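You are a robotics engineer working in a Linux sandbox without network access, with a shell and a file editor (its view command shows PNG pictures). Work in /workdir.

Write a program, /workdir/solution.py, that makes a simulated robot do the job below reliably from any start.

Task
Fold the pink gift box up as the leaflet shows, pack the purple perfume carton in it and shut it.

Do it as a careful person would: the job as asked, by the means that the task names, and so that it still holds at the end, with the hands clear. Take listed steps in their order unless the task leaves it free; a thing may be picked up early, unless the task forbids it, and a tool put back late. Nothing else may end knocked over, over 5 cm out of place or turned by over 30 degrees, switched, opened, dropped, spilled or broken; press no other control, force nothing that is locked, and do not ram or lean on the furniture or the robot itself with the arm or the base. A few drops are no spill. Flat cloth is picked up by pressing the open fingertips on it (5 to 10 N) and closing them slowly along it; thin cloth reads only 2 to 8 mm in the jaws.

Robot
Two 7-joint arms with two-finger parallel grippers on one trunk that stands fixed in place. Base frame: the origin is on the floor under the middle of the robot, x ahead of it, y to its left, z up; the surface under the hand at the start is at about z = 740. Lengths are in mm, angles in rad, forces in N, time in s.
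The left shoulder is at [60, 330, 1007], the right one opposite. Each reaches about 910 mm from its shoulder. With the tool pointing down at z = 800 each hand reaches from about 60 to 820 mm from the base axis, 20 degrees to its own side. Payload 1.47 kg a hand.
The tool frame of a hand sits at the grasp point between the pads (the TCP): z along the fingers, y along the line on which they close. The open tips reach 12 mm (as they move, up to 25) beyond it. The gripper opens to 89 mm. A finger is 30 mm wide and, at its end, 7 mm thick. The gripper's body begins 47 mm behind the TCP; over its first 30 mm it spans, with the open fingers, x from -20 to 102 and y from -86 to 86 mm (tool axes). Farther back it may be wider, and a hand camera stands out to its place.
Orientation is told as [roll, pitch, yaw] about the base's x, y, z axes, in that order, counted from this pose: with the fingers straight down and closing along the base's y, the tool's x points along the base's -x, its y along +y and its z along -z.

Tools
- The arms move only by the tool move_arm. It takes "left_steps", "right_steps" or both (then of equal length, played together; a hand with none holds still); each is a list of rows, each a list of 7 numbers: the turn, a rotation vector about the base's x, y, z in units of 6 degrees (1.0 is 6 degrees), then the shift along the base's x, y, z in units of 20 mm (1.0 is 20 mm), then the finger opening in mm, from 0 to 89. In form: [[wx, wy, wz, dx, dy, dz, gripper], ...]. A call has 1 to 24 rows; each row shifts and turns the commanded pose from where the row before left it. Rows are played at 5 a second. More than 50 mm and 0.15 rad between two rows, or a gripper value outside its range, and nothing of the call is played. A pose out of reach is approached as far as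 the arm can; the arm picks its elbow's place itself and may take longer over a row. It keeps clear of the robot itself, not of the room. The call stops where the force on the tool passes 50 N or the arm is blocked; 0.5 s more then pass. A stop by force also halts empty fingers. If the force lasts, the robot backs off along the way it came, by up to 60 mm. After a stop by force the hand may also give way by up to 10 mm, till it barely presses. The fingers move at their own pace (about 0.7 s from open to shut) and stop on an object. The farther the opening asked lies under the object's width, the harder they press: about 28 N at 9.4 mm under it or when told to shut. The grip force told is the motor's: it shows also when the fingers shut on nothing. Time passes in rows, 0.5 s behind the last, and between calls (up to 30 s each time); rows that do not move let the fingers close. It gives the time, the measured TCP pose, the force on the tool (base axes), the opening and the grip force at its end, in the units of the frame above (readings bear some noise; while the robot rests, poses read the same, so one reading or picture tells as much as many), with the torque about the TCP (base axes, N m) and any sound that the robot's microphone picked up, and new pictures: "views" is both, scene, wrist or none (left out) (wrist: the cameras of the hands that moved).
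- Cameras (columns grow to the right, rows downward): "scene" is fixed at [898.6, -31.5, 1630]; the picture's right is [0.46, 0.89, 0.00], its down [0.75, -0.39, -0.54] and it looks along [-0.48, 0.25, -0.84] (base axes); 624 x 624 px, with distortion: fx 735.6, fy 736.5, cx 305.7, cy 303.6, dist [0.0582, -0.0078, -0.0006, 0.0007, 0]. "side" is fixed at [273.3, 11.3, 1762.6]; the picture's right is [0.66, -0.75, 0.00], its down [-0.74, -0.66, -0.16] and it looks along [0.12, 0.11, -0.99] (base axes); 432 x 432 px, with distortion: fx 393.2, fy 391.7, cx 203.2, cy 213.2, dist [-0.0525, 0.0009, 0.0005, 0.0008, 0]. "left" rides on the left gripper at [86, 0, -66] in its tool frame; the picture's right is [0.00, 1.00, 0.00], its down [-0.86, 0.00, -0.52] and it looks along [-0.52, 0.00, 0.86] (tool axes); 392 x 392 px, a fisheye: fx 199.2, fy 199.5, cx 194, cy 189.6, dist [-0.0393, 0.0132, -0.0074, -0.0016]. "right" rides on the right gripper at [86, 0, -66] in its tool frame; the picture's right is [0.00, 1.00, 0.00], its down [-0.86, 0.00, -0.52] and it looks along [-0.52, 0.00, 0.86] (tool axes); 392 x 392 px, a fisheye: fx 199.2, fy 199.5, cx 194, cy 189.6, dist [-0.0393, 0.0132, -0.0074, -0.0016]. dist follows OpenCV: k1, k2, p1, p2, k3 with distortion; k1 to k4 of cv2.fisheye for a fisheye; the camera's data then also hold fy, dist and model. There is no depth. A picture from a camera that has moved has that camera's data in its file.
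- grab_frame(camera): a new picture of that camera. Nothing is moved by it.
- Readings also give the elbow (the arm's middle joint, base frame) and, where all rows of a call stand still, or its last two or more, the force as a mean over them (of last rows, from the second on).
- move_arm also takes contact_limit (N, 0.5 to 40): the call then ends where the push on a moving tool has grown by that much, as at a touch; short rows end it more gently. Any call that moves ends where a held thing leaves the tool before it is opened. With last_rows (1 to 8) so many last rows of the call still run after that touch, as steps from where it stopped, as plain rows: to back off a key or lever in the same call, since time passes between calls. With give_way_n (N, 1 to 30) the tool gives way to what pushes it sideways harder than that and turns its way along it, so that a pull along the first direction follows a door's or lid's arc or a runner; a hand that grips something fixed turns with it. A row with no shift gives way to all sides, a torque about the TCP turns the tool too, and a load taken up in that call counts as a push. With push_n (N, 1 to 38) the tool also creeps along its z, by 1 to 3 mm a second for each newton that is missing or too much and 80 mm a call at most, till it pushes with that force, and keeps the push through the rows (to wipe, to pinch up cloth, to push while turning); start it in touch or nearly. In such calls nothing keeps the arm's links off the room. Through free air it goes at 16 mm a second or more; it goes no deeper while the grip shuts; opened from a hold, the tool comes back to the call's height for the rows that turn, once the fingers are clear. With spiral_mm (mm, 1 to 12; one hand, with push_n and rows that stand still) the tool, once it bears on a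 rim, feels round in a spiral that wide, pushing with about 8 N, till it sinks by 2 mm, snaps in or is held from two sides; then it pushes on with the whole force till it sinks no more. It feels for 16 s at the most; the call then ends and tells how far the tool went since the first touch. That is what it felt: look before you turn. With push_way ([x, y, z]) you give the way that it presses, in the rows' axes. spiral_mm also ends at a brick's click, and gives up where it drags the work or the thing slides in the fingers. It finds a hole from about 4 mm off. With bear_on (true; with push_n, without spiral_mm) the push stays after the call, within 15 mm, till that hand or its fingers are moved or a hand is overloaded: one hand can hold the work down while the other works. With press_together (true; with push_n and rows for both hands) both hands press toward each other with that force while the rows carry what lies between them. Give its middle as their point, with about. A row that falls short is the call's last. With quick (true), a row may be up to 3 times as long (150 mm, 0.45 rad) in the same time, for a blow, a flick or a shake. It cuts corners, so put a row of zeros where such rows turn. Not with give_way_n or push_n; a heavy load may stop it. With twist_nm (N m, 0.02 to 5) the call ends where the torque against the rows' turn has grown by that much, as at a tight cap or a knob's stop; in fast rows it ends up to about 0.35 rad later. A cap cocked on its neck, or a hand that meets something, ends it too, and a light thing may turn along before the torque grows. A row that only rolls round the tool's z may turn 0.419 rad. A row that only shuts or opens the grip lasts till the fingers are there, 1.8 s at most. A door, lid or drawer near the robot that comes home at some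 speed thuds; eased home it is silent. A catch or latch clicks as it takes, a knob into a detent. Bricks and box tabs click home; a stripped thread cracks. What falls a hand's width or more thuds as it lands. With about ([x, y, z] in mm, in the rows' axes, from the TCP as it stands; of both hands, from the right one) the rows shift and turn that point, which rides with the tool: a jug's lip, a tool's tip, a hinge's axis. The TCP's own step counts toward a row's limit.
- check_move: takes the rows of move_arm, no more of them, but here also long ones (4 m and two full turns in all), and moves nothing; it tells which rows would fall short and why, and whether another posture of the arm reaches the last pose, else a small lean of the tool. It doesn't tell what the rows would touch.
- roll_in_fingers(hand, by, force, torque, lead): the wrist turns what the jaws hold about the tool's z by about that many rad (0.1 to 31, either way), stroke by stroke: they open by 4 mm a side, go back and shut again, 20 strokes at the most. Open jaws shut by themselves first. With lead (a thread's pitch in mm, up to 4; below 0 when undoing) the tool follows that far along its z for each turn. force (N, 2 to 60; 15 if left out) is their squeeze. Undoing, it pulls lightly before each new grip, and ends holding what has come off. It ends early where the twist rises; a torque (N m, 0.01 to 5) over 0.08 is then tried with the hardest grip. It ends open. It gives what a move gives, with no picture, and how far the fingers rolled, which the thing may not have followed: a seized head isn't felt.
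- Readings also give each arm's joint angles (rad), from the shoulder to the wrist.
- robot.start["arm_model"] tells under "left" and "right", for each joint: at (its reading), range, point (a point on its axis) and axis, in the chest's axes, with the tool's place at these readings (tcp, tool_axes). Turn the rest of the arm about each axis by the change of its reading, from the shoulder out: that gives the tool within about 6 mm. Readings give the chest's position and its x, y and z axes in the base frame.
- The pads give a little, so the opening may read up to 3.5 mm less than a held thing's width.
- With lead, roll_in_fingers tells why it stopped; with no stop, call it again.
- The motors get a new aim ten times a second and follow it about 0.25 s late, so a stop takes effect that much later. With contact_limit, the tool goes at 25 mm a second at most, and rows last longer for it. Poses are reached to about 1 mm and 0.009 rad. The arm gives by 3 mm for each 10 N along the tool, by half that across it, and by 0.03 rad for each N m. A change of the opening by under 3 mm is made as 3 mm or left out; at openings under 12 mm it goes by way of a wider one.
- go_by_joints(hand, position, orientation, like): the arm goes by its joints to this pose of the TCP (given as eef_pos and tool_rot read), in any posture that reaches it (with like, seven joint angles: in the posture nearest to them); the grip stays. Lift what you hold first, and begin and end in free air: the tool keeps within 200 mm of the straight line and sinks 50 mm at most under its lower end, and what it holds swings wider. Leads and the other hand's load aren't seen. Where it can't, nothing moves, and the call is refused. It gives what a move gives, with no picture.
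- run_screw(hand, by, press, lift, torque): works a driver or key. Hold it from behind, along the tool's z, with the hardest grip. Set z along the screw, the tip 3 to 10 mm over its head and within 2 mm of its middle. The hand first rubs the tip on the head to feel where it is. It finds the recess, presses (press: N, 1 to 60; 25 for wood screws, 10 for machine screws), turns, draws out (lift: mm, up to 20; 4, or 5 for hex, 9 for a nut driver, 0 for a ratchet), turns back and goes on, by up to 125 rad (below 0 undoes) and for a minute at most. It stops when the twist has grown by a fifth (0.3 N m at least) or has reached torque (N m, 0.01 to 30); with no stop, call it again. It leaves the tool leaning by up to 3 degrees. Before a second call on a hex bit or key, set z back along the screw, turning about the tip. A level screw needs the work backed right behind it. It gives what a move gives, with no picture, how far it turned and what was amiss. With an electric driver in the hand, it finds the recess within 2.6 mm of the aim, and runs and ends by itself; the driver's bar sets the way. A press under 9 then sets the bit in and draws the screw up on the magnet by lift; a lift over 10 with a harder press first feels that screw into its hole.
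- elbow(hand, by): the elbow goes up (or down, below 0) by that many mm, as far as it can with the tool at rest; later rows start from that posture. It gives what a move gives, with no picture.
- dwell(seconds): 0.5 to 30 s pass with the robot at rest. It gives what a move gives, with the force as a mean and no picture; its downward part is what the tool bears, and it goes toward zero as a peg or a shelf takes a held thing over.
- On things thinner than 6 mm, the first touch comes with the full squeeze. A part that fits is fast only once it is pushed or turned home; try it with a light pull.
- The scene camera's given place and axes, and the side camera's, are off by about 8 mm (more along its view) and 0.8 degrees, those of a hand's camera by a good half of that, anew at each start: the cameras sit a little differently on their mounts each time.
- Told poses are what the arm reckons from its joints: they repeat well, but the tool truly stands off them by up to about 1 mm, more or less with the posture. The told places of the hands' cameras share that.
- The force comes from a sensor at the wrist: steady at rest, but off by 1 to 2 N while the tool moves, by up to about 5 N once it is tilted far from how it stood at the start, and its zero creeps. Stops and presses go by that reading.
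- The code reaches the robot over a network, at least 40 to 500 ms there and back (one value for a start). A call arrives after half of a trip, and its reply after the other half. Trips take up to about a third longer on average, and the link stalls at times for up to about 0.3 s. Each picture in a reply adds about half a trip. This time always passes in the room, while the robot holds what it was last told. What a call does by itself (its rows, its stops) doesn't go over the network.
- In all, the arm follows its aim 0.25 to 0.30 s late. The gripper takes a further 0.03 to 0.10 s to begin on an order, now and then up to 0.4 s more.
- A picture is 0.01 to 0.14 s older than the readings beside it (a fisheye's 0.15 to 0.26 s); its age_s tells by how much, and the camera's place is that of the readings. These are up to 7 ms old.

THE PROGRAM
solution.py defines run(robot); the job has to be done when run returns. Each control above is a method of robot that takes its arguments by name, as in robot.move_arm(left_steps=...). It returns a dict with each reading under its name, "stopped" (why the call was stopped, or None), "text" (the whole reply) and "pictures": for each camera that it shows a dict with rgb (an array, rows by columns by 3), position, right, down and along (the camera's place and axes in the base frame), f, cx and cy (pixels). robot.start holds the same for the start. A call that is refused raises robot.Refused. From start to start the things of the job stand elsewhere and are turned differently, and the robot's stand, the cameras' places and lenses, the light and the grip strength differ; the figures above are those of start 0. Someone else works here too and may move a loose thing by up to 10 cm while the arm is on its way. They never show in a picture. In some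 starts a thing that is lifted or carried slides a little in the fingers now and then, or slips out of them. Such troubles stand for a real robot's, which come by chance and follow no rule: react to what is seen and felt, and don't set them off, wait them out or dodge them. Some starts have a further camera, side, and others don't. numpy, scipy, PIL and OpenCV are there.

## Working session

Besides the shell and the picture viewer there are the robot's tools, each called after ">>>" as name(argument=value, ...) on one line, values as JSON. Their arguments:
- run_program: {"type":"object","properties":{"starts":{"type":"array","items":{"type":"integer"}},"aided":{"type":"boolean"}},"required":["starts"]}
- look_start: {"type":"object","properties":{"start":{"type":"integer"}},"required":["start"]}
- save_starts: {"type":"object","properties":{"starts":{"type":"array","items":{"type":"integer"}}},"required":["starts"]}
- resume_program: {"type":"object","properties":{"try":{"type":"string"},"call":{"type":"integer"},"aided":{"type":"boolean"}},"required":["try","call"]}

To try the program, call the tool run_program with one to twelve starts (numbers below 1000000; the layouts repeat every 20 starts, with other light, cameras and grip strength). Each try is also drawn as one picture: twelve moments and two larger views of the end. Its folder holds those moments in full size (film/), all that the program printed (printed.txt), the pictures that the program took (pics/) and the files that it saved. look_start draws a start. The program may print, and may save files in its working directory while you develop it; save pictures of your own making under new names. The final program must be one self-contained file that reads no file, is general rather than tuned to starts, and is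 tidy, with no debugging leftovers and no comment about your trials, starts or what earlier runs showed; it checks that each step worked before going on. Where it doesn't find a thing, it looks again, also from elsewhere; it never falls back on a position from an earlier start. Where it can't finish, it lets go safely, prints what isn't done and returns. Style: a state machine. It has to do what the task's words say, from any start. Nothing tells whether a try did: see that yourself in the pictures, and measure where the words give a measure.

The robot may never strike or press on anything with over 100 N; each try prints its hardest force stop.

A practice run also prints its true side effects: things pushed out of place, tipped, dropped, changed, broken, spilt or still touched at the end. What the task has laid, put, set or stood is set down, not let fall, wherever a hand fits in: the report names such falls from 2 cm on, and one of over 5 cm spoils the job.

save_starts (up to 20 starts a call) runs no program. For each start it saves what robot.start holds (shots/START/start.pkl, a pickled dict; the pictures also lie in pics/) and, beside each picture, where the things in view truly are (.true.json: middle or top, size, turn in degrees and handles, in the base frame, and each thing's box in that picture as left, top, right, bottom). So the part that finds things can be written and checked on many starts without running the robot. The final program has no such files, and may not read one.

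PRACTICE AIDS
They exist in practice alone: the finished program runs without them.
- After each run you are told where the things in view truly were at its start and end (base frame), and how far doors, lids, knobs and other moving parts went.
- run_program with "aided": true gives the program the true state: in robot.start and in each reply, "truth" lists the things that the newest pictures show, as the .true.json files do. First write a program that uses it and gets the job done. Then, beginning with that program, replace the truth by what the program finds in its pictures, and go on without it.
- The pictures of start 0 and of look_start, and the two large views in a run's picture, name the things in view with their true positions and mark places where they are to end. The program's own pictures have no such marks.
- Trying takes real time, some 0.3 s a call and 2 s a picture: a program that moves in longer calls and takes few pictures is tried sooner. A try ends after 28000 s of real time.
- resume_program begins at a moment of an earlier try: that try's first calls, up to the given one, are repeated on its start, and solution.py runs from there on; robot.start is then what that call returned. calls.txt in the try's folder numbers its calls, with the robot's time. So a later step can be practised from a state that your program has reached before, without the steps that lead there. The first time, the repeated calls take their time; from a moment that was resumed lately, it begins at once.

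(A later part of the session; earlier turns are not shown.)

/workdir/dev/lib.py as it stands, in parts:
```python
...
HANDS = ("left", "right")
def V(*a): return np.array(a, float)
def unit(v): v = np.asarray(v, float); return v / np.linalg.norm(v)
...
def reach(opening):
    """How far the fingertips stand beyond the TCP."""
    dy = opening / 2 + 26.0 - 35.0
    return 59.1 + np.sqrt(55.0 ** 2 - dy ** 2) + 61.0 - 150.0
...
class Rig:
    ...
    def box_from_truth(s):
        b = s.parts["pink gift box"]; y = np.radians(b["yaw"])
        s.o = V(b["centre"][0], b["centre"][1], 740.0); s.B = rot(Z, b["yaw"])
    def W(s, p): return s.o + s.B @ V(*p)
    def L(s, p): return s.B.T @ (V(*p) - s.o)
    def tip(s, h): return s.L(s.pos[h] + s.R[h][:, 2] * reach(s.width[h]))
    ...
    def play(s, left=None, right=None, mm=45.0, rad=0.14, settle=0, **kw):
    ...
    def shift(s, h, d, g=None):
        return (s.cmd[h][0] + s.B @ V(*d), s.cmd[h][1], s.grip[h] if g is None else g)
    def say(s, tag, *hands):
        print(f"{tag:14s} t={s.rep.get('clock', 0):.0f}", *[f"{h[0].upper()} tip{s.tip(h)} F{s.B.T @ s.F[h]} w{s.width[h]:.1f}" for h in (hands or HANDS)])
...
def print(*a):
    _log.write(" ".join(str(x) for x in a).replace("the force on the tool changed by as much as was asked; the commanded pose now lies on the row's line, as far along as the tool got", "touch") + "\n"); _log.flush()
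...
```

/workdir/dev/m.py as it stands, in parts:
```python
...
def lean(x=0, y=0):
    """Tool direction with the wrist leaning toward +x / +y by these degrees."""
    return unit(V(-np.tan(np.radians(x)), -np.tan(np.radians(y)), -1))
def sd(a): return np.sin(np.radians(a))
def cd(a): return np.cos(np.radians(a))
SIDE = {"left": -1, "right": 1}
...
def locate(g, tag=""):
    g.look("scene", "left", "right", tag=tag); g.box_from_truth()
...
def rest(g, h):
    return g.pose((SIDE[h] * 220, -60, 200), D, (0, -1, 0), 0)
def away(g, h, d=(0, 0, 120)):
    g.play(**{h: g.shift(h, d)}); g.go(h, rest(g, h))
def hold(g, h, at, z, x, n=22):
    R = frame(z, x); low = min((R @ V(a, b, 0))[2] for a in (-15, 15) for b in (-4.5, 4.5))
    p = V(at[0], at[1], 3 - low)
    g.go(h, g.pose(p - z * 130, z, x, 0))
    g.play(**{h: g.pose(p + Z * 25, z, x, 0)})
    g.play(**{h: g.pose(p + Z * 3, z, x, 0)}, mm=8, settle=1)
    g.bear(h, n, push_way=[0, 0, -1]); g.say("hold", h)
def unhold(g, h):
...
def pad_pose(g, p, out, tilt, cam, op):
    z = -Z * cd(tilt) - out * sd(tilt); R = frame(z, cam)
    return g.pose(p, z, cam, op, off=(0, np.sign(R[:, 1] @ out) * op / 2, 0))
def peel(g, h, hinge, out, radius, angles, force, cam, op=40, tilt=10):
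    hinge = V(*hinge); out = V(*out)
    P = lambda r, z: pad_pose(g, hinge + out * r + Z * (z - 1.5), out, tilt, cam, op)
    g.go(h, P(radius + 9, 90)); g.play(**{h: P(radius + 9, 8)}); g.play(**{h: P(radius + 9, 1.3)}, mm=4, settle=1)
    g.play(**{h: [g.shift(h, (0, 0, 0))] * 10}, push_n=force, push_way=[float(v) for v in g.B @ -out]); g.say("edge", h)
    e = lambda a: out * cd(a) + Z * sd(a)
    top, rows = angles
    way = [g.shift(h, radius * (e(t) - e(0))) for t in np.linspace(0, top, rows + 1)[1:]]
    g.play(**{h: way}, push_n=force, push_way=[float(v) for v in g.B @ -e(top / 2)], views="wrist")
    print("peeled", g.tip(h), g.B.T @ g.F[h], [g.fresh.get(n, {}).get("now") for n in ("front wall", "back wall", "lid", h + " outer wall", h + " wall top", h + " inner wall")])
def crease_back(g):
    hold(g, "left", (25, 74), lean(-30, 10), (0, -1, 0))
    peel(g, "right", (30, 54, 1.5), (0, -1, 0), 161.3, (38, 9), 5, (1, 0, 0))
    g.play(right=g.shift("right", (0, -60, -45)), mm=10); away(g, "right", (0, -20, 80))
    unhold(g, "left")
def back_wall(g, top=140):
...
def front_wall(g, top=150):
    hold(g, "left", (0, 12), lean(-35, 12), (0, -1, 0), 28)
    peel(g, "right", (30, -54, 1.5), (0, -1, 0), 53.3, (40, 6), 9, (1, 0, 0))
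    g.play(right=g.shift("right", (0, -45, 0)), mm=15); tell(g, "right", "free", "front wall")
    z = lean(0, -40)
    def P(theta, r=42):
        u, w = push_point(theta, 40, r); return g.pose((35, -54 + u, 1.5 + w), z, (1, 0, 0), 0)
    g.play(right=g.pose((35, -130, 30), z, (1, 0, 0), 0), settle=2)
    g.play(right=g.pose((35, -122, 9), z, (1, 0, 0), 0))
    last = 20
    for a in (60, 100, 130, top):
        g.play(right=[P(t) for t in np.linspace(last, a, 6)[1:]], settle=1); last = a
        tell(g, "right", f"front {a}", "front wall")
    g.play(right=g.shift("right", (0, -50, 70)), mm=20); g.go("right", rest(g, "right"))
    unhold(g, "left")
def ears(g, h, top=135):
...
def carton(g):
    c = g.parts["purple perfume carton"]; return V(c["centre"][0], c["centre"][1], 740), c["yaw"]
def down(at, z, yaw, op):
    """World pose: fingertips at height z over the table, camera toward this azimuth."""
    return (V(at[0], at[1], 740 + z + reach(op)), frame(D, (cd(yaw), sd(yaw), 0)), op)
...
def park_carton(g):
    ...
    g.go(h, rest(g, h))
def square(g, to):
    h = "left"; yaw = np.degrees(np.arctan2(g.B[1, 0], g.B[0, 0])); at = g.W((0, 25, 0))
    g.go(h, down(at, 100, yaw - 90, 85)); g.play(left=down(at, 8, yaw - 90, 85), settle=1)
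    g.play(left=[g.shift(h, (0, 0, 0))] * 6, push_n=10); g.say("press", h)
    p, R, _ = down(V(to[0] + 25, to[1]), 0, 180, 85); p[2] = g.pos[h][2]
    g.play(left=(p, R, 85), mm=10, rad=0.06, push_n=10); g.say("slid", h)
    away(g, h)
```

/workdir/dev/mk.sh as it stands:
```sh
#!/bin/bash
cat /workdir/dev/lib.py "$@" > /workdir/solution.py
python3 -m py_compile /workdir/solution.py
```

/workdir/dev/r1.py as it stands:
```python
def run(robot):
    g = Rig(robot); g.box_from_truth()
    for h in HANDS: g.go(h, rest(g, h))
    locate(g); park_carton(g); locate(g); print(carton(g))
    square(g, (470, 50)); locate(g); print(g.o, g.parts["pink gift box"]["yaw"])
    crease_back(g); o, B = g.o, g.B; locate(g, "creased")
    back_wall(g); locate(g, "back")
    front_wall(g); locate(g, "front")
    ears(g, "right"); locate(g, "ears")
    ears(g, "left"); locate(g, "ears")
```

>>> run_program(starts=[3], aided=true)

```text
start 3: the program ran to its end; ended at 281 s after 170 calls; force stops 0; side effects: none; picture: runs/017_start3/film.png
truly, at the start (base frame, mm): pink gift box middle [475.0, 142.0, 741.0], turned -97.0 degrees; purple perfume carton middle [557.0, -112.0, 758.0], turned 21.0 degrees; pink gift box inside top [479.0, 142.0, 743.0], turned -97.0 degrees; pink gift box right inner wall middle [452.0, -36.0, 741.0], turned to 0.0 degrees (shut 90.0, open 0.0); pink gift box right wall top middle [456.0, -7.0, 741.0], turned to 0.0 degrees (shut 90.0, open 0.0); pink gift box right back ear middle [539.0, 19.0, 741.0], turned to 0.0 degrees (shut 90.0, open 0.0); pink gift box right outer wall middle [460.0, 23.0, 741.0], turned to -0.0 degrees (shut 90.0, open 0.0); pink gift box right lid wing middle [622.0, 21.0, 741.0], turned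 to 0.0 degrees (shut 90.0, open 0.0); pink gift box right front ear middle [382.0, 40.0, 741.0], turned to -0.0 degrees (shut 90.0, open 0.0); pink gift box left front ear middle [411.0, 265.0, 741.0], turned to -0.0 degrees (shut 90.0, open 0.0); pink gift box front wall middle [396.0, 152.0, 741.0], turned to 0.0 degrees (shut 90.0, open 0.0); pink gift box left outer wall middle [491.0, 261.0, 741.0], turned to -0.0 degrees (shut 90.0, open 0.0); pink gift box back wall middle [555.0, 132.0, 741.0], turned to -0.0 degrees (shut 90.0, open 0.0); pink gift box left wall top middle [494.0, 291.0, 741.0], turned to 0.0 degrees (shut 90.0, open 0.0); pink gift box left inner wall middle [498.0, 320.0, 741.0], turned to 0.0 degrees (shut 90.0, open 0.0); pink gift box lid middle [633.0, 122.0, 741.0], turned to -0.0 degrees (shut 90.0, open 0.0)
truly, at the end (base frame, mm): pink gift box middle [486.0, 125.0, 742.0], turned -95.0 degrees; purple perfume carton middle [466.0, -264.0, 758.0], turned 0.0 degrees; pink gift box inside top [490.0, 124.0, 743.0], turned -95.0 degrees; pink gift box left inner wall middle [502.0, 303.0, 742.0], turned to -0.0 degrees (shut 90.0, open 0.0); pink gift box right inner wall middle [470.0, -54.0, 742.0], turned to -0.0 degrees (shut 90.0, open 0.0); pink gift box right wall top middle [473.0, -25.0, 742.0], turned to -0.0 degrees (shut 90.0, open 0.0); pink gift box left wall top middle [500.0, 274.0, 742.0], turned to -0.0 degrees (shut 90.0, open 0.0); pink gift box left front ear middle [418.0, 245.0, 742.0], turned to 0.0 degrees (shut 90.0, open 0.0); pink gift box right front ear middle [397.0, 19.0, 742.0], turned to 0.0 degrees (shut 90.0, open 0.0); pink gift box right outer wall middle [476.0, 5.0, 742.0], turned to 0.0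 degrees (shut 90.0, open 0.0); pink gift box left outer wall middle [497.0, 244.0, 742.0], turned to 0.1 degrees (shut 90.0, open 0.0); pink gift box right back ear middle [555.0, 5.0, 742.0], turned to 0.0 degrees (shut 90.0, open 0.0); pink gift box left back ear middle [575.0, 231.0, 742.0], turned to 0.1 degrees (shut 90.0, open 0.0); pink gift box front wall middle [406.0, 132.0, 742.0], turned to 0.0 degrees (shut 90.0, open 0.0); pink gift box right lid wing middle [637.0, 10.0, 742.0], turned to 0.0 degrees (shut 90.0, open 0.0); pink gift box left lid wing middle [655.0, 211.0, 742.0], turned to 0.0 degrees (shut 90.0, open 0.0)
truly, parts that move: pink gift box right inner wall turns from 90 (shut) to 0 (open) degrees: 0 at the start, 0 to 0 on the way, -0 at the end; pink gift box right wall top turns from 90 (shut) to 0 (open) degrees: 0 at the start, 0 to 0 on the way, -0 at the end; pink gift box right back ear turns from 90 (shut) to 0 (open) degrees: 0 at the start, 0 to 0 on the way, 0 at the end; pink gift box right outer wall turns from 90 (shut) to 0 (open) degrees: -0 at the start, -0 to -0 on the way, 0 at the end; pink gift box right lid wing turns from 90 (shut) to 0 (open) degrees: 0 at the start, 0 to 0 on the way, 0 at the end; pink gift box right front ear turns from 90 (shut) to 0 (open) degrees: -0 at the start, -0 to -0 on the way, 0 at the end; pink gift box left front ear turns from 90 (shut) to 0 (open) degrees: -0 at the start, -0 to -0 on the way, 0 at the end; pink gift box front wall turns from 90 (shut) to 0 (open) degrees: 0 at the start, 0 to 0.1 on the way, 0 at the end
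```

```bash
cd /workdir; dev/lg
```

```text
/workdir/runs/017_start3/
  >   box (array([0., 0., 1.]), -97.0, 0)
grip 52.0 16.6
weight [ 0.1  0.1 -2.6]
   STOPPED: stopped in row 3 (right hand): the force on the tool changed by as much as was asked; the commanded pose now l
set            t=29 R tip[404.7  40.2  13. ] F[ 0.2 -0.4 -1.8] w52.0
  >   box (array([0., 0., 1.]), -97.0, 0)
(array([ 466., -264.,  740.]), 0.0)
press          t=51 L tip[ 0.6 25.3  3. ] F[-0.7 -3.1 10. ] w85.2
   STOPPED: stopped in row 4 (left hand): the held thing left the tool; the commanded pose is now the measured one
slid           t=52 L tip[18.2 29.   3.2] F[-0.2  0.6  2.2] w82.0
  >   box (array([17.6,  4.2,  1. ]), -96.0, 0)
[477. 124. 740.] -96.0
hold           t=76 L tip[24.8 74.9  4.8] F[-3.6 -8.2 22.4] w0.0
edge           t=89 R tip[ 28.4 -80.2   6.9] F[ 0.4 -2.   2.8] w40.4
peeled [ 29.5 -26.8  97.5] [ 0.5 -0.  -0.3] [-0.0, -0.0, 0.0, 0.0, -0.0, None]
  > creased  box (array([0.9, 1.1, 2. ]), -96.0, 0)
hold           t=116 R tip[ 29.3 -29.4   8.1] F[ 6.5 -3.9 21. ] w0.0
  > held  box (array([-1.1,  0.9,  1. ]), -96.0, 0)
back 40    [-109.8  153.3   62.9] F [-0.2  1.6 -1. ] w 0.0 [0.0, -0.0, -0.0]
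back 70    [-109.8  109.   103.3] F [-0.8  1.6 -1.2] w 0.0 [0.0, None, -0.0]
back 100   [-110.7   51.3  118.2] F [-0.3  1.4 -0.9] w 0.0 [0.0, None, -0.0]
back 120   [-109.    10.9  110.2] F [-0.3  1.5 -0.7] w 0.0 [0.0, None, -0.0]
back 140   [-110.8  -23.4   88. ] F [-0.3  1.4 -0.8] w 0.0 [0.0, -0.0, None]
  > back  box (array([ 0.1, -1. ,  2. ]), -96.0, 0)
hold           t=149 L tip[-0.4 13.5  5.1] F[ -3.5 -10.4  27.3] w0.0
edge           t=164 R tip[ 29.7 -79.9   4.3] F[ 2.2 -6.9  2.2] w41.2
peeled [ 29.9 -51.7  35.3] [-0.   0.2  0. ] [0.0, 0.0, -0.0, 0.0, -0.0, None]
free       [ 29.7 -96.9  35.2] F [ 0.2 -0.3  0. ] w 40.0 [0.0]
front 60   [ 35.3 -84.   33.3] F [0.6 0.1 0.1] w 0.0 [0.0]
front 100  [ 35.1 -51.6  43.4] F [0.3 0.2 0.2] w 0.0 [0.0]
front 130  [ 35.1 -28.7  34.9] F [ 0.5 -0.2 -0.2] w 0.0 [0.0]
front 150  [ 35.3 -19.   25.4] F [ 0.5 -0.3  0.1] w 0.0 [0.0]
  > front  box (array([-0.6,  6. ,  2. ]), -95.0, 0)
hold           t=200 L tip[-9.8  1.5  3.2] F[-1.8 -7.9 21.1] w0.0
ear 45     [122.8 -41.3  20.8] F [ 0.5 -0.4 -0.5] w 0.0 [0.0, 0.0]
ear 90     [103.6 -22.4  19.9] F [ 0.4  0.1 -0.3] w 0.0 [0.0, 0.0]
ear 135    [ 78.  -20.8  20.3] F [ 0.5  0.5 -0.1] w 0.0 [0.0, 0.0]
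ear 45     [122.9  41.4  19.9] F [ 0.3  0.5 -0.6] w 0.0 [0.0, 0.0]
ear 90     [104.   21.9  20.5] F [ 0.5  0.4 -0.3] w 0.0 [0.0, 0.0]
ear 135    [77.  21.4 19.8] F [ 0.5 -0.2  0.1] w 0.0 [0.0, 0.0]
  > ears  box (array([-0.1,  1. ,  1. ]), -95.0, 0)
hold           t=254 R tip[8.5 1.8 3. ] F[ 7.1 -6.3 22.3] w0.0
ear 45     [-122.4  -40.7   20. ] F [-0.2  1.2 -0.4] w 0.0 [0.0, 0.0]
ear 90     [-104.   -21.7   20.5] F [-0.5  1.1 -0.8] w 0.0 [0.0, 0.0]
ear 135    [-77.8 -22.3  20.1] F [-0.6  1.4 -0.6] w 0.0 [0.0, 0.0]
ear 45     [-122.9   41.6   20.6] F [-0.4  1.3 -0.4] w 0.0 [0.1, 0.0]
ear 90     [-104.4   21.6   20.2] F [-0.3  1.1 -0.6] w 0.0 [0.1, 0.0]
ear 135    [-77.3  22.1  19.8] F [-0.7  1.1 -0.7] w 0.0 [0.1, 0.0]
  > ears  box (array([-1.1,  0.9,  2. ]), -95.0, 0)
```

```bash
cd /workdir; cat > dev/e7.py <<'E'
def run(robot):
    g = Rig(robot); g.box_from_truth()
    for h in HANDS: g.go(h, rest(g, h))
    hold(g, "left", (15, 5), lean(-30, 15), (0, -1, 0), 34)
    h = "right"; out = V(0, -1, 0); hinge = V(30, -54, 1.5); radius = 53.3; cam = (1, 0, 0)
    e = lambda a: out * cd(a) + Z * sd(a)
    g.go(h, pad_pose(g, hinge + out * 65 + Z * 80, out, 10, cam, 40))
    for tilt, op, force, rows, top in ((10, 40, 9, 10, 11), (10, 40, 9, 5, 11), (10, 40, 9, 2, 11), (10, 40, 14, 5, 11), (10, 40, 14, 2, 11), (5, 70, 9, 5, 11), (5, 70, 12, 3, 11), (20, 40, 9, 5, 11), (5, 70, 12, 12, 36)):
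        P = lambda r, z: pad_pose(g, hinge + out * r + Z * (z - 1.5), out, tilt, cam, op)
        pad = lambda: g.L(g.pos[h] + g.R[h] @ V(0, np.sign((g.B.T @ g.R[h])[:, 1] @ out) * g.width[h] / 2, reach(g.width[h])))
        g.play(right=P(radius + 7, 8), settle=2); f0 = g.F[h][2]
        g.play(right=P(radius + 7, 4.5 * sd(tilt) - 1), mm=4, settle=2); df = g.F[h][2] - f0
        g.play(right=g.shift(h, (0, 0, max(0, (df - 0.7) / 5.4))), settle=1); p0 = pad(); df2 = g.F[h][2] - f0
        g.play(right=[g.shift(h, (0, 0, 0))] * 12, push_n=force, push_way=[float(v) for v in g.B @ -out]); p1 = pad(); F1 = g.B.T @ g.F[h]
        way = [g.shift(h, radius * (e(t) - e(0))) for t in np.linspace(0, top, rows + 1)[1:]]
        g.play(right=way, push_n=force, push_way=[float(v) for v in g.B @ -e(top / 2)], views="wrist")
        a = g.fresh["front wall"]["now"]
        print((tilt, op, force, rows), f"df {df:.1f} {df2:.1f}", "p0", p0, "p1", p1, "F1", F1, "p2", pad(), "F", g.B.T @ g.F[h], "angle", a, f"edge z {1.5 + radius * sd(a):.1f}")
        g.play(right=g.shift(h, (0, -25, 0)), mm=10)
        g.box_from_truth()
E
dev/mk.sh dev/m.py dev/e7.py
```

```text
(no output)
```

>>> run_program(starts=[3], aided=true)

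```text
start 3: the program ran to its end; ended at 123 s after 64 calls; force stops 0; side effects: gift box is still touched; picture: runs/018_start3/film.png
truly, at the start (base frame, mm): pink gift box middle [475.0, 142.0, 741.0], turned -97.0 degrees; purple perfume carton middle [557.0, -112.0, 758.0], turned 21.0 degrees; pink gift box inside top [479.0, 142.0, 743.0], turned -97.0 degrees; pink gift box right inner wall middle [452.0, -36.0, 741.0], turned to 0.0 degrees (shut 90.0, open 0.0); pink gift box right wall top middle [456.0, -7.0, 741.0], turned to 0.0 degrees (shut 90.0, open 0.0); pink gift box right back ear middle [539.0, 19.0, 741.0], turned to 0.0 degrees (shut 90.0, open 0.0); pink gift box right outer wall middle [460.0, 23.0, 741.0], turned to -0.0 degrees (shut 90.0, open 0.0); pink gift box right lid wing middle [622.0, 21.0, 741.0], turned to 0.0 degrees (shut 90.0, open 0.0); pink gift box right front ear middle [382.0, 40.0, 741.0], turned to -0.0 degrees (shut 90.0, open 0.0); pink gift box left front ear middle [411.0, 265.0, 741.0], turned to -0.0 degrees (shut 90.0, open 0.0); pink gift box front wall middle [396.0, 152.0, 741.0], turned to 0.0 degrees (shut 90.0, open 0.0); pink gift box left outer wall middle [491.0, 261.0, 741.0], turned to -0.0 degrees (shut 90.0, open 0.0); pink gift box back wall middle [555.0, 132.0, 741.0], turned to -0.0 degrees (shut 90.0, open 0.0); pink gift box left wall top middle [494.0, 291.0, 741.0], turned to 0.0 degrees (shut 90.0, open 0.0); pink gift box left inner wall middle [498.0, 320.0, 741.0], turned to 0.0 degrees (shut 90.0, open 0.0); pink gift box lid middle [633.0, 122.0, 741.0], turned to -0.0 degrees (shut 90.0, open 0.0)
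truly, at the end (base frame, mm): pink gift box middle [486.0, 141.0, 741.0], turned -97.0 degrees; purple perfume carton middle [557.0, -112.0, 758.0], turned 21.0 degrees; pink gift box inside top [490.0, 140.0, 743.0], turned -97.0 degrees; pink gift box front wall middle [407.0, 150.0, 747.0], turned to 12.3 degrees (shut 90.0, open 0.0); pink gift box back wall middle [566.0, 131.0, 742.0], turned to 0.0 degrees (shut 90.0, open 0.0); pink gift box right front ear middle [395.0, 37.0, 747.0], turned to 0.0 degrees (shut 90.0, open 0.0); pink gift box right outer wall middle [472.0, 21.0, 742.0], turned to 0.1 degrees (shut 90.0, open 0.0); pink gift box left outer wall middle [500.0, 260.0, 742.0], turned to 0.1 degrees (shut 90.0, open 0.0); pink gift box right back ear middle [552.0, 19.0, 742.0], turned to 0.0 degrees (shut 90.0, open 0.0); pink gift box left back ear middle [577.0, 244.0, 742.0], turned to 0.1 degrees (shut 90.0, open 0.0); pink gift box left front ear middle [421.0, 262.0, 747.0], turned to 0.0 degrees (shut 90.0, open 0.0); pink gift box right wall top middle [469.0, -8.0, 742.0], turned to -0.0 degrees (shut 90.0, open 0.0); pink gift box lid middle [644.0, 122.0, 742.0], turned to -0.0 degrees (shut 90.0, open 0.0); pink gift box left wall top middle [503.0, 289.0, 742.0], turned to -0.0 degrees (shut 90.0, open 0.0); pink gift box right inner wall middle [465.0, -37.0, 742.0], turned to -0.0 degrees (shut 90.0, open 0.0); pink gift box right lid wing middle [634.0, 22.0, 742.0], turned to 0.0 degrees (shut 90.0, open 0.0)
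truly, parts that move: pink gift box right inner wall turns from 90 (shut) to 0 (open) degrees: 0 at the start, 0 to 0 on the way, -0 at the end; pink gift box right wall top turns from 90 (shut) to 0 (open) degrees: 0 at the start, 0 to 0 on the way, -0 at the end; pink gift box right back ear turns from 90 (shut) to 0 (open) degrees: 0 at the start, 0 to 0 on the way, 0 at the end; pink gift box right outer wall turns from 90 (shut) to 0 (open) degrees: -0 at the start, -0 to 0.1 on the way, 0.1 at the end; pink gift box right lid wing turns from 90 (shut) to 0 (open) degrees: 0 at the start, 0 to 0 on the way, 0 at the end; pink gift box right front ear turns from 90 (shut) to 0 (open) degrees: -0 at the start, -0 to -0 on the way, 0 at the end; pink gift box left front ear turns from 90 (shut) to 0 (open) degrees: -0 at the start, -0 to -0 on the way, 0 at the end; pink gift box front wall turns from 90 (shut) to 0 (open) degrees: 0 at the start, 0 to 35.8 on the way, 12.3 at the end
```

```bash
cd /workdir; dev/lg
```

```text
/workdir/runs/018_start3/
hold           t=21 L tip[14.8  7.   5.9] F[ -5.1 -13.   34.9] w0.0
(10, 40, 9, 10) df 2.0 2.2 p0 [  29.5 -114.2    1. ] p1 [  29.7 -102.4    0.6] F1 [ 3.6 -8.7  5.3] p2 [ 30.1 -99.1   6.6] F [ 1.8 -8.4 -1.8] angle 6.0 edge z 7.1
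(10, 40, 9, 5) df 1.9 2.2 p0 [  29.8 -114.3    0.8] p1 [  29.4 -106.4    0.8] F1 [ 2.9 -9.2  5.1] p2 [  29.8 -105.5    6.6] F [ 0.7 -8.5 -1.7] angle 6.8 edge z 7.8
(10, 40, 9, 2) df 2.6 2.2 p0 [  30.1 -114.5    0.8] p1 [  30.2 -105.8    0.8] F1 [ 2.3 -8.9  3.1] p2 [  30.3 -105.3    7.4] F [ 1.1 -8.6 -1.4] angle 7.8 edge z 8.7
(10, 40, 14, 5) df 1.9 2.0 p0 [  30.3 -114.9    0.4] p1 [  30.  -105.4    0.6] F1 [  5.6 -13.9   7. ] p2 [  29.7 -102.7    5.5] F [  2.5 -12.8  -1.1] angle 5.7 edge z 6.8
(10, 40, 14, 2) df 3.4 2.5 p0 [  30.2 -114.5    0.8] p1 [  30.1 -105.9    0.6] F1 [  6.1 -13.5   7.2] p2 [  30.1 -105.2    7. ] F [  0.6 -12.6  -1.4] angle 7.3 edge z 8.3
(5, 70, 9, 5) df 2.1 2.1 p0 [  29.6 -113.1    0.5] p1 [  29.7 -106.3    0.4] F1 [ 2.4 -8.7  3.6] p2 [  29.6 -105.5    6.7] F [-0.7 -8.4 -1.6] angle 7.6 edge z 8.5
(5, 70, 12, 3) df 2.6 2.4 p0 [  30.3 -114.8    0.3] p1 [  30.3 -105.9    0.3] F1 [  1.1 -11.6   4.4] p2 [  30.3 -105.5    6.5] F [  0.1 -11.1  -1.5] angle 7.0 edge z 8.0
(20, 40, 9, 5) df 3.2 2.4 p0 [  29.4 -113.9    1.7] p1 [  29.1 -105.1    1.7] F1 [ 4.  -9.6  5.2] p2 [  29.2 -104.5    7.1] F [  0.9 -10.1  -1.1] angle 6.7 edge z 7.7
(5, 70, 12, 12) df 2.4 2.6 p0 [  30.4 -115.3    0.4] p1 [  29.9 -105.8    0.3] F1 [  3.6 -11.8   4.5] p2 [ 30.1 -95.2  31. ] F [  2.4 -12.1   2.6] angle 35.8 edge z 32.7
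```

```bash
cd /workdir; python3 - <<'E'
s=open('dev/m.py').read()
old=s[s.index('def peel('):s.index('def crease_back')]
new='''def peel(g, h, hinge, out, radius, angles, force, cam, op=60, tilt=7):
    hinge = V(*hinge); out = V(*out)
    P = lambda r, z: pad_pose(g, hinge + out * r + Z * (z - 1.5), out, tilt, cam, op)
    g.go(h, P(radius + 8, 90)); g.play(**{h: P(radius + 8, 8)}, settle=2)
    g.play(**{h: P(radius + 8, -0.8)}, mm=4, settle=2)
    g.play(**{h: [g.shift(h, (0, 0, 0))] * 12}, push_n=force, push_way=[float(v) for v in g.B @ -out]); g.say("edge", h)
    e = lambda a: out * cd(a) + Z * sd(a)
    top, rows = angles
    way = [g.shift(h, radius * (e(t) - e(0))) for t in np.linspace(0, top, rows + 1)[1:]]
    g.play(**{h: way}, push_n=force, push_way=[float(v) for v in g.B @ -e(top / 2)], views="wrist")
    print("peeled", g.tip(h), g.B.T @ g.F[h], [g.fresh.get(n, {}).get("now") for n in ("front wall", "back wall", "lid", h + " outer wall", h + " wall top", h + " inner wall")])
'''
s=s.replace(old,new).replace("(38, 9), 5","(42, 16), 6").replace("(40, 6), 9","(46, 12), 10")
s=s.replace("lean(-35, 12), (0, -1, 0), 28","lean(-35, 12), (0, -1, 0), 32")
old=s[s.index('def square('):]
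new='''def square(g, to):
    h = "left"; yaw = np.degrees(np.arctan2(g.B[1, 0], g.B[0, 0])); at = g.W((0, 25, 0))
    g.go(h, down(at, 100, yaw - 90, 89)); g.play(left=down(at, 8, yaw - 90, 89), settle=1)
    g.play(left=[g.shift(h, (0, 0, 0))] * 6, push_n=8); g.say("press", h)
    for i in range(6):
        p, R, _ = down(V(to[0] + 25, to[1]), 0, 180, 89); p[2] = g.pos[h][2]
        g.play(left=(p, R, 89), mm=10, rad=0.06, push_n=8); g.say("slid", h)
        if not g.rep["stopped"]: break
    away(g, h)
'''
s=s.replace(old,new)
open('dev/m.py','w').write(s)
E
dev/mk.sh dev/m.py dev/r1.py
```

```text
(no output)
```

>>> run_program(starts=[3], aided=true)

```text
start 3: the program ran to its end; ended at 391 s after 188 calls; force stops 0; side effects: none; picture: runs/019_start3/film.png
truly, at the start (base frame, mm): pink gift box middle [475.0, 142.0, 741.0], turned -97.0 degrees; purple perfume carton middle [557.0, -112.0, 758.0], turned 21.0 degrees; pink gift box inside top [479.0, 142.0, 743.0], turned -97.0 degrees; pink gift box right inner wall middle [452.0, -36.0, 741.0], turned to 0.0 degrees (shut 90.0, open 0.0); pink gift box right wall top middle [456.0, -7.0, 741.0], turned to 0.0 degrees (shut 90.0, open 0.0); pink gift box right back ear middle [539.0, 19.0, 741.0], turned to 0.0 degrees (shut 90.0, open 0.0); pink gift box right outer wall middle [460.0, 23.0, 741.0], turned to -0.0 degrees (shut 90.0, open 0.0); pink gift box right lid wing middle [622.0, 21.0, 741.0], turned to 0.0 degrees (shut 90.0, open 0.0); pink gift box right front ear middle [382.0, 40.0, 741.0], turned to -0.0 degrees (shut 90.0, open 0.0); pink gift box left front ear middle [411.0, 265.0, 741.0], turned to -0.0 degrees (shut 90.0, open 0.0); pink gift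 box front wall middle [396.0, 152.0, 741.0], turned to 0.0 degrees (shut 90.0, open 0.0); pink gift box left outer wall middle [491.0, 261.0, 741.0], turned to -0.0 degrees (shut 90.0, open 0.0); pink gift box back wall middle [555.0, 132.0, 741.0], turned to -0.0 degrees (shut 90.0, open 0.0); pink gift box left wall top middle [494.0, 291.0, 741.0], turned to 0.0 degrees (shut 90.0, open 0.0); pink gift box left inner wall middle [498.0, 320.0, 741.0], turned to 0.0 degrees (shut 90.0, open 0.0); pink gift box lid middle [633.0, 122.0, 741.0], turned to -0.0 degrees (shut 90.0, open 0.0)
truly, at the end (base frame, mm): pink gift box middle [483.0, 69.0, 741.0], turned -94.0 degrees; purple perfume carton middle [467.0, -265.0, 758.0], turned 0.0 degrees; pink gift box inside top [487.0, 69.0, 743.0], turned -94.0 degrees; pink gift box left inner wall middle [495.0, 248.0, 742.0], turned to -0.0 degrees (shut 90.0, open 0.0); pink gift box right inner wall middle [471.0, -110.0, 742.0], turned to -0.0 degrees (shut 90.0, open 0.0); pink gift box left wall top middle [493.0, 218.0, 742.0], turned to -0.0 degrees (shut 90.0, open 0.0); pink gift box right wall top middle [473.0, -81.0, 742.0], turned to -0.0 degrees (shut 90.0, open 0.0); pink gift box left front ear middle [412.0, 187.0, 742.0], turned to 0.0 degrees (shut 90.0, open 0.0); pink gift box right front ear middle [396.0, -39.0, 742.0], turned to 0.0 degrees (shut 90.0, open 0.0); pink gift box left outer wall middle [491.0, 189.0, 742.0], turned to 0.1 degrees (shut 90.0, open 0.0); pink gift box right outer wall middle [475.0, -51.0, 742.0], turned to 0.1 degrees (shut 90.0, open 0.0); pink gift box left back ear middle [569.0, 177.0, 745.0], turned to 0.1 degrees (shut 90.0, open 0.0); pink gift box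 right back ear middle [554.0, -49.0, 745.0], turned to 0.1 degrees (shut 90.0, open 0.0); pink gift box front wall middle [403.0, 74.0, 742.0], turned to 0.1 degrees (shut 90.0, open 0.0); pink gift box left lid wing middle [649.0, 159.0, 756.0], turned to 1.1 degrees (shut 90.0, open 0.0); pink gift box right lid wing middle [635.0, -43.0, 756.0], turned to 0.1 degrees (shut 90.0, open 0.0)
truly, parts that move: pink gift box right inner wall turns from 90 (shut) to 0 (open) degrees: 0 at the start, 0 to 0 on the way, -0 at the end; pink gift box right wall top turns from 90 (shut) to 0 (open) degrees: 0 at the start, 0 to 0 on the way, -0 at the end; pink gift box right back ear turns from 90 (shut) to 0 (open) degrees: 0 at the start, 0 to 0.1 on the way, 0.1 at the end; pink gift box right outer wall turns from 90 (shut) to 0 (open) degrees: -0 at the start, -0 to 0.9 on the way, 0.1 at the end; pink gift box right lid wing turns from 90 (shut) to 0 (open) degrees: 0 at the start, 0 to 0.1 on the way, 0.1 at the end; pink gift box right front ear turns from 90 (shut) to 0 (open) degrees: -0 at the start, -0 to -0 on the way, 0 at the end; pink gift box left front ear turns from 90 (shut) to 0 (open) degrees: -0 at the start, -0 to -0 on the way, 0 at the end; pink gift box front wall turns from 90 (shut) to 0 (open) degrees: 0 at the start, 0 to 0.4 on the way, 0.1 at the end
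```

```bash
cd /workdir; dev/lg
```

```text
/workdir/runs/019_start3/
  >   box (array([0., 0., 1.]), -97.0, 0)
grip 52.0 16.6
weight [ 0.2 -0.5 -2.5]
   STOPPED: stopped in row 3 (right hand): the force on the tool changed by as much as was asked; the commanded pose now l
set            t=29 R tip[405.5  40.4  12.7] F[ 0.3  0.1 -2.2] w52.0
  >   box (array([0., 0., 1.]), -97.0, 0)
(array([ 467., -265.,  740.]), 0.0)
press          t=51 L tip[ 0.3 25.6  2.8] F[-0.2 -3.9  8.5] w89.2
slid           t=54 L tip[86.9 31.8  2.9] F[-2.2  0.6  4.9] w89.2
  >   box (array([68. ,  4.3,  1. ]), -93.0, 0)
[471.  74. 740.] -93.0
hold           t=75 L tip[25.6 75.1  4.8] F[-4.6 -7.7 22.1] w0.0
edge           t=90 R tip[ 29.7 -73.9   4. ] F[ 1.2 -4.4  3.9] w61.2
peeled [ 30.  -29.3 110.2] [ 0.3 -0.2 -0.5] [0.4, 5.0, 0.5, 0.9, -0.0, None]
  > creased LOW=1 ROW=1 box (array([3. , 0.2, 1. ]), -91.0, 0)
hold           t=132 R tip[ 29.5 -29.2   8.2] F[ 4.8 -5.  20.3] w0.0
  > held BW=6 LOW=1 ROW=1 box (array([-0.,  1.,  1.]), -91.0, 0)
   OFF left 7.2 0.011 left joints allow a turn about the tool's z of: [6.283, -0.698]
   OFF left 7.0 0.016 left joints allow a turn about the tool's z of: [6.283, -0.698]
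back 40    [-103.5  149.9   62. ] F [-0.5  1.5 -1.4] w 0.0 [7.1, -0.1, 1.1]
back 70    [-109.7  109.4  103.2] F [-0.4  1.7 -1.2] w 0.0 [7.1, None, 1.1]
back 100   [-110.    50.5  117.7] F [-0.3  1.7 -1. ] w 0.0 [7.1, None, 1.1]
back 120   [-109.6   11.5  110.2] F [-0.3  1.6 -0.9] w 0.0 [7.1, None, 1.1]
back 140   [-110.1  -23.5   87.9] F [-0.4  1.4 -0.9] w 0.0 [7.1, -0.1, None]
  > back LLW=1 ROW=1 box (array([3.9, 3.1, 2. ]), -95.0, 0)
hold           t=200 L tip[-0.2 14.   5.1] F[ -6.4 -11.3  31.9] w0.0
edge           t=216 R tip[ 29.2 -70.1   3.9] F[ 1.  -7.7  4.9] w61.9
peeled [ 30.5 -26.   32. ] [ 0.2  0.  -0.4] [0.1, 7.7, -0.3, 0.2, -0.0, -0.0]
free       [ 29.9 -71.6  31.8] F [ 0.2 -0.1 -0.1] w 60.0 [0.1]
front 60   [ 34.9 -84.3  32.1] F [ 0.  -0.2 -0.3] w 0.0 [0.1]
front 100  [ 35.1 -50.7  44.1] F [ 0.7  0.1 -0.4] w 0.0 [0.1]
front 130  [ 35.5 -28.8  34.9] F [ 0.5  0.1 -0.1] w 0.0 [0.1]
front 150  [ 34.5 -19.4  24.3] F [ 0.3 -0.2 -0.2] w 0.0 [0.1]
  > front LLW=1 box (array([-1.4,  4.9,  1. ]), -94.0, 0)
hold           t=277 L tip[-9.8  1.   3. ] F[-3.9 -6.7 21.5] w0.0
ear 45     [123.  -41.1  20.2] F [ 0.3 -0.1 -0.1] w 0.0 [0.0, 0.1]
ear 90     [104.1 -21.2  19.6] F [ 0.5  0.2 -0.2] w 0.0 [0.0, 0.1]
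ear 135    [ 78.2 -21.8  20.8] F [ 0.4  0.3 -0.5] w 0.0 [0.0, 0.1]
ear 45     [122.6  41.8  20.2] F [ 0.3  0.6 -0.2] w 0.0 [0.1, 7.8]
ear 90     [104.2  21.9  20.3] F [ 0.3  0.1 -0.2] w 0.0 [0.1, 7.8]
ear 135    [76.4 20.9 19.7] F [ 0.7  0.1 -0.4] w 0.0 [0.1, 7.8]
  > ears LLW=1 box (array([0.9, 1.1, 1. ]), -94.0, 0)
hold           t=342 R tip[9.2 1.6 3. ] F[ 6.  -6.1 21.4] w0.0
ear 45     [-122.6  -40.9   19.7] F [-0.6  1.2 -0.6] w 0.0 [0.0, 0.1]
ear 90     [-104.2  -22.3   20.2] F [-0.6  1.4 -0.4] w 0.0 [0.0, 0.1]
ear 135    [-76.9 -21.3  20.2] F [-0.5  1.3 -0.6] w 0.0 [0.0, 0.1]
ear 45     [-123.1   41.4   20.3] F [-0.3  1.5 -0.3] w 0.0 [0.1, 7.8]
ear 90     [-103.7   22.1   20.4] F [-0.4  1.2 -0.4] w 0.0 [0.1, 7.8]
ear 135    [-77.9  21.5  19.7] F [-0.5  1.3 -0.3] w 0.0 [0.1, 7.8]
  > ears LLW=1 box (array([-2.1,  1.9,  1. ]), -94.0, 0)
```

```bash
cd /workdir; python3 - <<'E'
s=open('dev/m.py').read()
s=s.replace("op=60, tilt=7","op=42, tilt=8")
s=s.replace('''    g.play(**{h: [g.shift(h, (0, 0, 0))] * 12}, push_n=force, push_way=[float(v) for v in g.B @ -out]); g.say("edge", h)
''','''    g.play(**{h: [g.shift(h, (0, 0, 0))] * 16}, push_n=force + 3, push_way=[float(v) for v in g.B @ -out]); g.say("edge", h)
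''')
s=s.replace("P(radius + 8, -0.8)","P(radius + 6, -0.3)").replace("P(radius + 8,","P(radius + 6,")
s=s.replace("for t in np.linspace(0, top, rows + 1)[1:]]","for t in np.r_[np.degrees(V(.7, 1.4, 2.5, 4) / radius), np.linspace(0, top, rows + 1)[2:]]]")
s=s.replace('hold(g, "left", (25, 74), lean(-30, 10), (0, -1, 0))','hold(g, "left", (25, 76), lean(-20, 20), (1, 0, 0))')
s=s.replace('''    g.bear(h, n, push_way=[0, 0, -1]); g.say("hold", h)''','''    u = unit((V(60, -330 * SIDE[h], 0) - g.pos[h]) * V(1, 1, 0))
    g.bear(h, n, push_way=[float(v) for v in unit(0.33 * u - Z)]); g.say("hold", h)''')
s=s.replace("push_n=8); g.say(\"press\"","push_n=16); g.say(\"press\"").replace("mm=10, rad=0.06, push_n=8","mm=6, rad=0.04, push_n=16")
open('dev/m.py','w').write(s)
E
cat > dev/r1.py <<'E'
def run(robot):
    g = Rig(robot); g.box_from_truth()
    for h in HANDS: g.go(h, rest(g, h))
    locate(g); park_carton(g); locate(g); print(carton(g))
    square(g, (470, 50)); locate(g); print(g.o, g.parts["pink gift box"]["yaw"])
    crease_back(g); o, B = g.o, g.B; locate(g, "creased")
    if g.parts["back wall"]["now"] < 11: return
    back_wall(g); locate(g, "back")
    front_wall(g); locate(g, "front")
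    if g.parts["front wall"]["now"] < 11: return
    ears(g, "right"); locate(g, "ears")
    ears(g, "left"); locate(g, "ears")
E
dev/mk.sh dev/m.py dev/r1.py
```

```text
(no output)
```

>>> run_program(starts=[3], aided=true)

```text
start 3: the program ran to its end; ended at 121 s after 54 calls; force stops 0; side effects: none; picture: runs/020_start3/film.png
truly, at the start (base frame, mm): pink gift box middle [475.0, 142.0, 741.0], turned -97.0 degrees; purple perfume carton middle [557.0, -112.0, 758.0], turned 21.0 degrees; pink gift box inside top [479.0, 142.0, 743.0], turned -97.0 degrees; pink gift box right inner wall middle [452.0, -36.0, 741.0], turned to 0.0 degrees (shut 90.0, open 0.0); pink gift box right wall top middle [456.0, -7.0, 741.0], turned to 0.0 degrees (shut 90.0, open 0.0); pink gift box right back ear middle [539.0, 19.0, 741.0], turned to 0.0 degrees (shut 90.0, open 0.0); pink gift box right outer wall middle [460.0, 23.0, 741.0], turned to -0.0 degrees (shut 90.0, open 0.0); pink gift box right lid wing middle [622.0, 21.0, 741.0], turned to 0.0 degrees (shut 90.0, open 0.0); pink gift box right front ear middle [382.0, 40.0, 741.0], turned to -0.0 degrees (shut 90.0, open 0.0); pink gift box left front ear middle [411.0, 265.0, 741.0], turned to -0.0 degrees (shut 90.0, open 0.0); pink gift box front wall middle [396.0, 152.0, 741.0], turned to 0.0 degrees (shut 90.0, open 0.0); pink gift box left outer wall middle [491.0, 261.0, 741.0], turned to -0.0 degrees (shut 90.0, open 0.0); pink gift box back wall middle [555.0, 132.0, 741.0], turned to -0.0 degrees (shut 90.0, open 0.0); pink gift box left wall top middle [494.0, 291.0, 741.0], turned to 0.0 degrees (shut 90.0, open 0.0); pink gift box left inner wall middle [498.0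, 320.0, 741.0], turned to 0.0 degrees (shut 90.0, open 0.0); pink gift box lid middle [633.0, 122.0, 741.0], turned to -0.0 degrees (shut 90.0, open 0.0)
truly, at the end (base frame, mm): pink gift box middle [472.0, 73.0, 741.0], turned -93.0 degrees; purple perfume carton middle [466.0, -265.0, 758.0], turned 0.0 degrees; pink gift box inside top [476.0, 72.0, 743.0], turned -93.0 degrees; pink gift box right inner wall middle [462.0, -106.0, 743.0], turned to -0.0 degrees (shut 90.0, open 0.0); pink gift box left inner wall middle [481.0, 252.0, 743.0], turned to -0.0 degrees (shut 90.0, open 0.0); pink gift box right wall top middle [464.0, -77.0, 742.0], turned to -0.0 degrees (shut 90.0, open 0.0); pink gift box left wall top middle [480.0, 222.0, 742.0], turned to -0.0 degrees (shut 90.0, open 0.0); pink gift box left front ear middle [399.0, 190.0, 742.0], turned to 0.0 degrees (shut 90.0, open 0.0); pink gift box right front ear middle [386.0, -36.0, 742.0], turned to 0.1 degrees (shut 90.0, open 0.0); pink gift box left outer wall middle [478.0, 192.0, 742.0], turned to 0.9 degrees (shut 90.0, open 0.0); pink gift box right outer wall middle [465.0, -47.0, 742.0], turned to 0.9 degrees (shut 90.0, open 0.0); pink gift box left back ear middle [557.0, 182.0, 744.0], turned to 0.1 degrees (shut 90.0, open 0.0); pink gift box right back ear middle [544.0, -45.0, 744.0], turned to 0.1 degrees (shut 90.0, open 0.0); pink gift box front wall middle [392.0, 77.0, 742.0], turned to 0.3 degrees (shut 90.0, open 0.0); pink gift box right lid wing middle [626.0, -37.0, 752.0], turned to 0.1 degrees (shut 90.0, open 0.0); pink gift box left lid wing middle [637.0, 165.0, 752.0], turned to 0.0 degrees (shut 90.0, open 0.0)
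truly, parts that move: pink gift box right inner wall turns from 90 (shut) to 0 (open) degrees: 0 at the start, 0 to 0 on the way, -0 at the end; pink gift box right wall top turns from 90 (shut) to 0 (open) degrees: 0 at the start, 0 to 0 on the way, -0 at the end; pink gift box right back ear turns from 90 (shut) to 0 (open) degrees: 0 at the start, 0 to 0.1 on the way, 0.1 at the end; pink gift box right outer wall turns from 90 (shut) to 0 (open) degrees: -0 at the start, -0 to 0.9 on the way, 0.9 at the end; pink gift box right lid wing turns from 90 (shut) to 0 (open) degrees: 0 at the start, 0 to 0.1 on the way, 0.1 at the end; pink gift box right front ear turns from 90 (shut) to 0 (open) degrees: -0 at the start, -0 to 0.1 on the way, 0.1 at the end; pink gift box left front ear turns from 90 (shut) to 0 (open) degrees: -0 at the start, -0 to -0 on the way, 0 at the end; pink gift box front wall turns from 90 (shut) to 0 (open) degrees: 0 at the start, 0 to 0.3 on the way, 0.3 at the end
```

```bash
cd /workdir; dev/lg
```

```text
/workdir/runs/020_start3/
  >   box (array([0., 0., 1.]), -97.0, 0)
grip 52.0 16.6
weight [ 0.4 -0.4 -2.3]
   STOPPED: stopped in row 3 (right hand): the force on the tool changed by as much as was asked; the commanded pose now l
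set            t=29 R tip[404.8  39.8  12.6] F[-0.   0.1 -2.3] w52.0
  >   box (array([0., 0., 1.]), -97.0, 0)
(array([ 466., -265.,  740.]), 0.0)
press          t=50 L tip[ 0.2 25.1  2.6] F[-1.3 -4.6 14.2] w89.2
slid           t=54 L tip[84.3 35.2  2.2] F[-6.2 -0.4 15.1] w90.0
   STOPPED: stopped in row 3 (left hand): the held thing left the tool; the commanded pose is now the measured one
  >   box (array([71.5,  8.8,  1. ]), -93.0, 0)
[475.  70. 740.] -93.0
hold           t=83 L tip[24.6 75.3  7.2] F[-0.1 -1.8 23.6] w0.0
edge           t=98 R tip[ 29.2 -85.    3.3] F[ 3.  -8.4  6.2] w43.9
peeled [ 30.1 -38.9 111.3] [0.1 0.2 0. ] [0.3, 4.7, 0.3, 0.9, -0.0, -0.0]
  > creased LOW=1 ROW=1 box (array([-2.8, -3.2,  1. ]), -93.0, 0)
```

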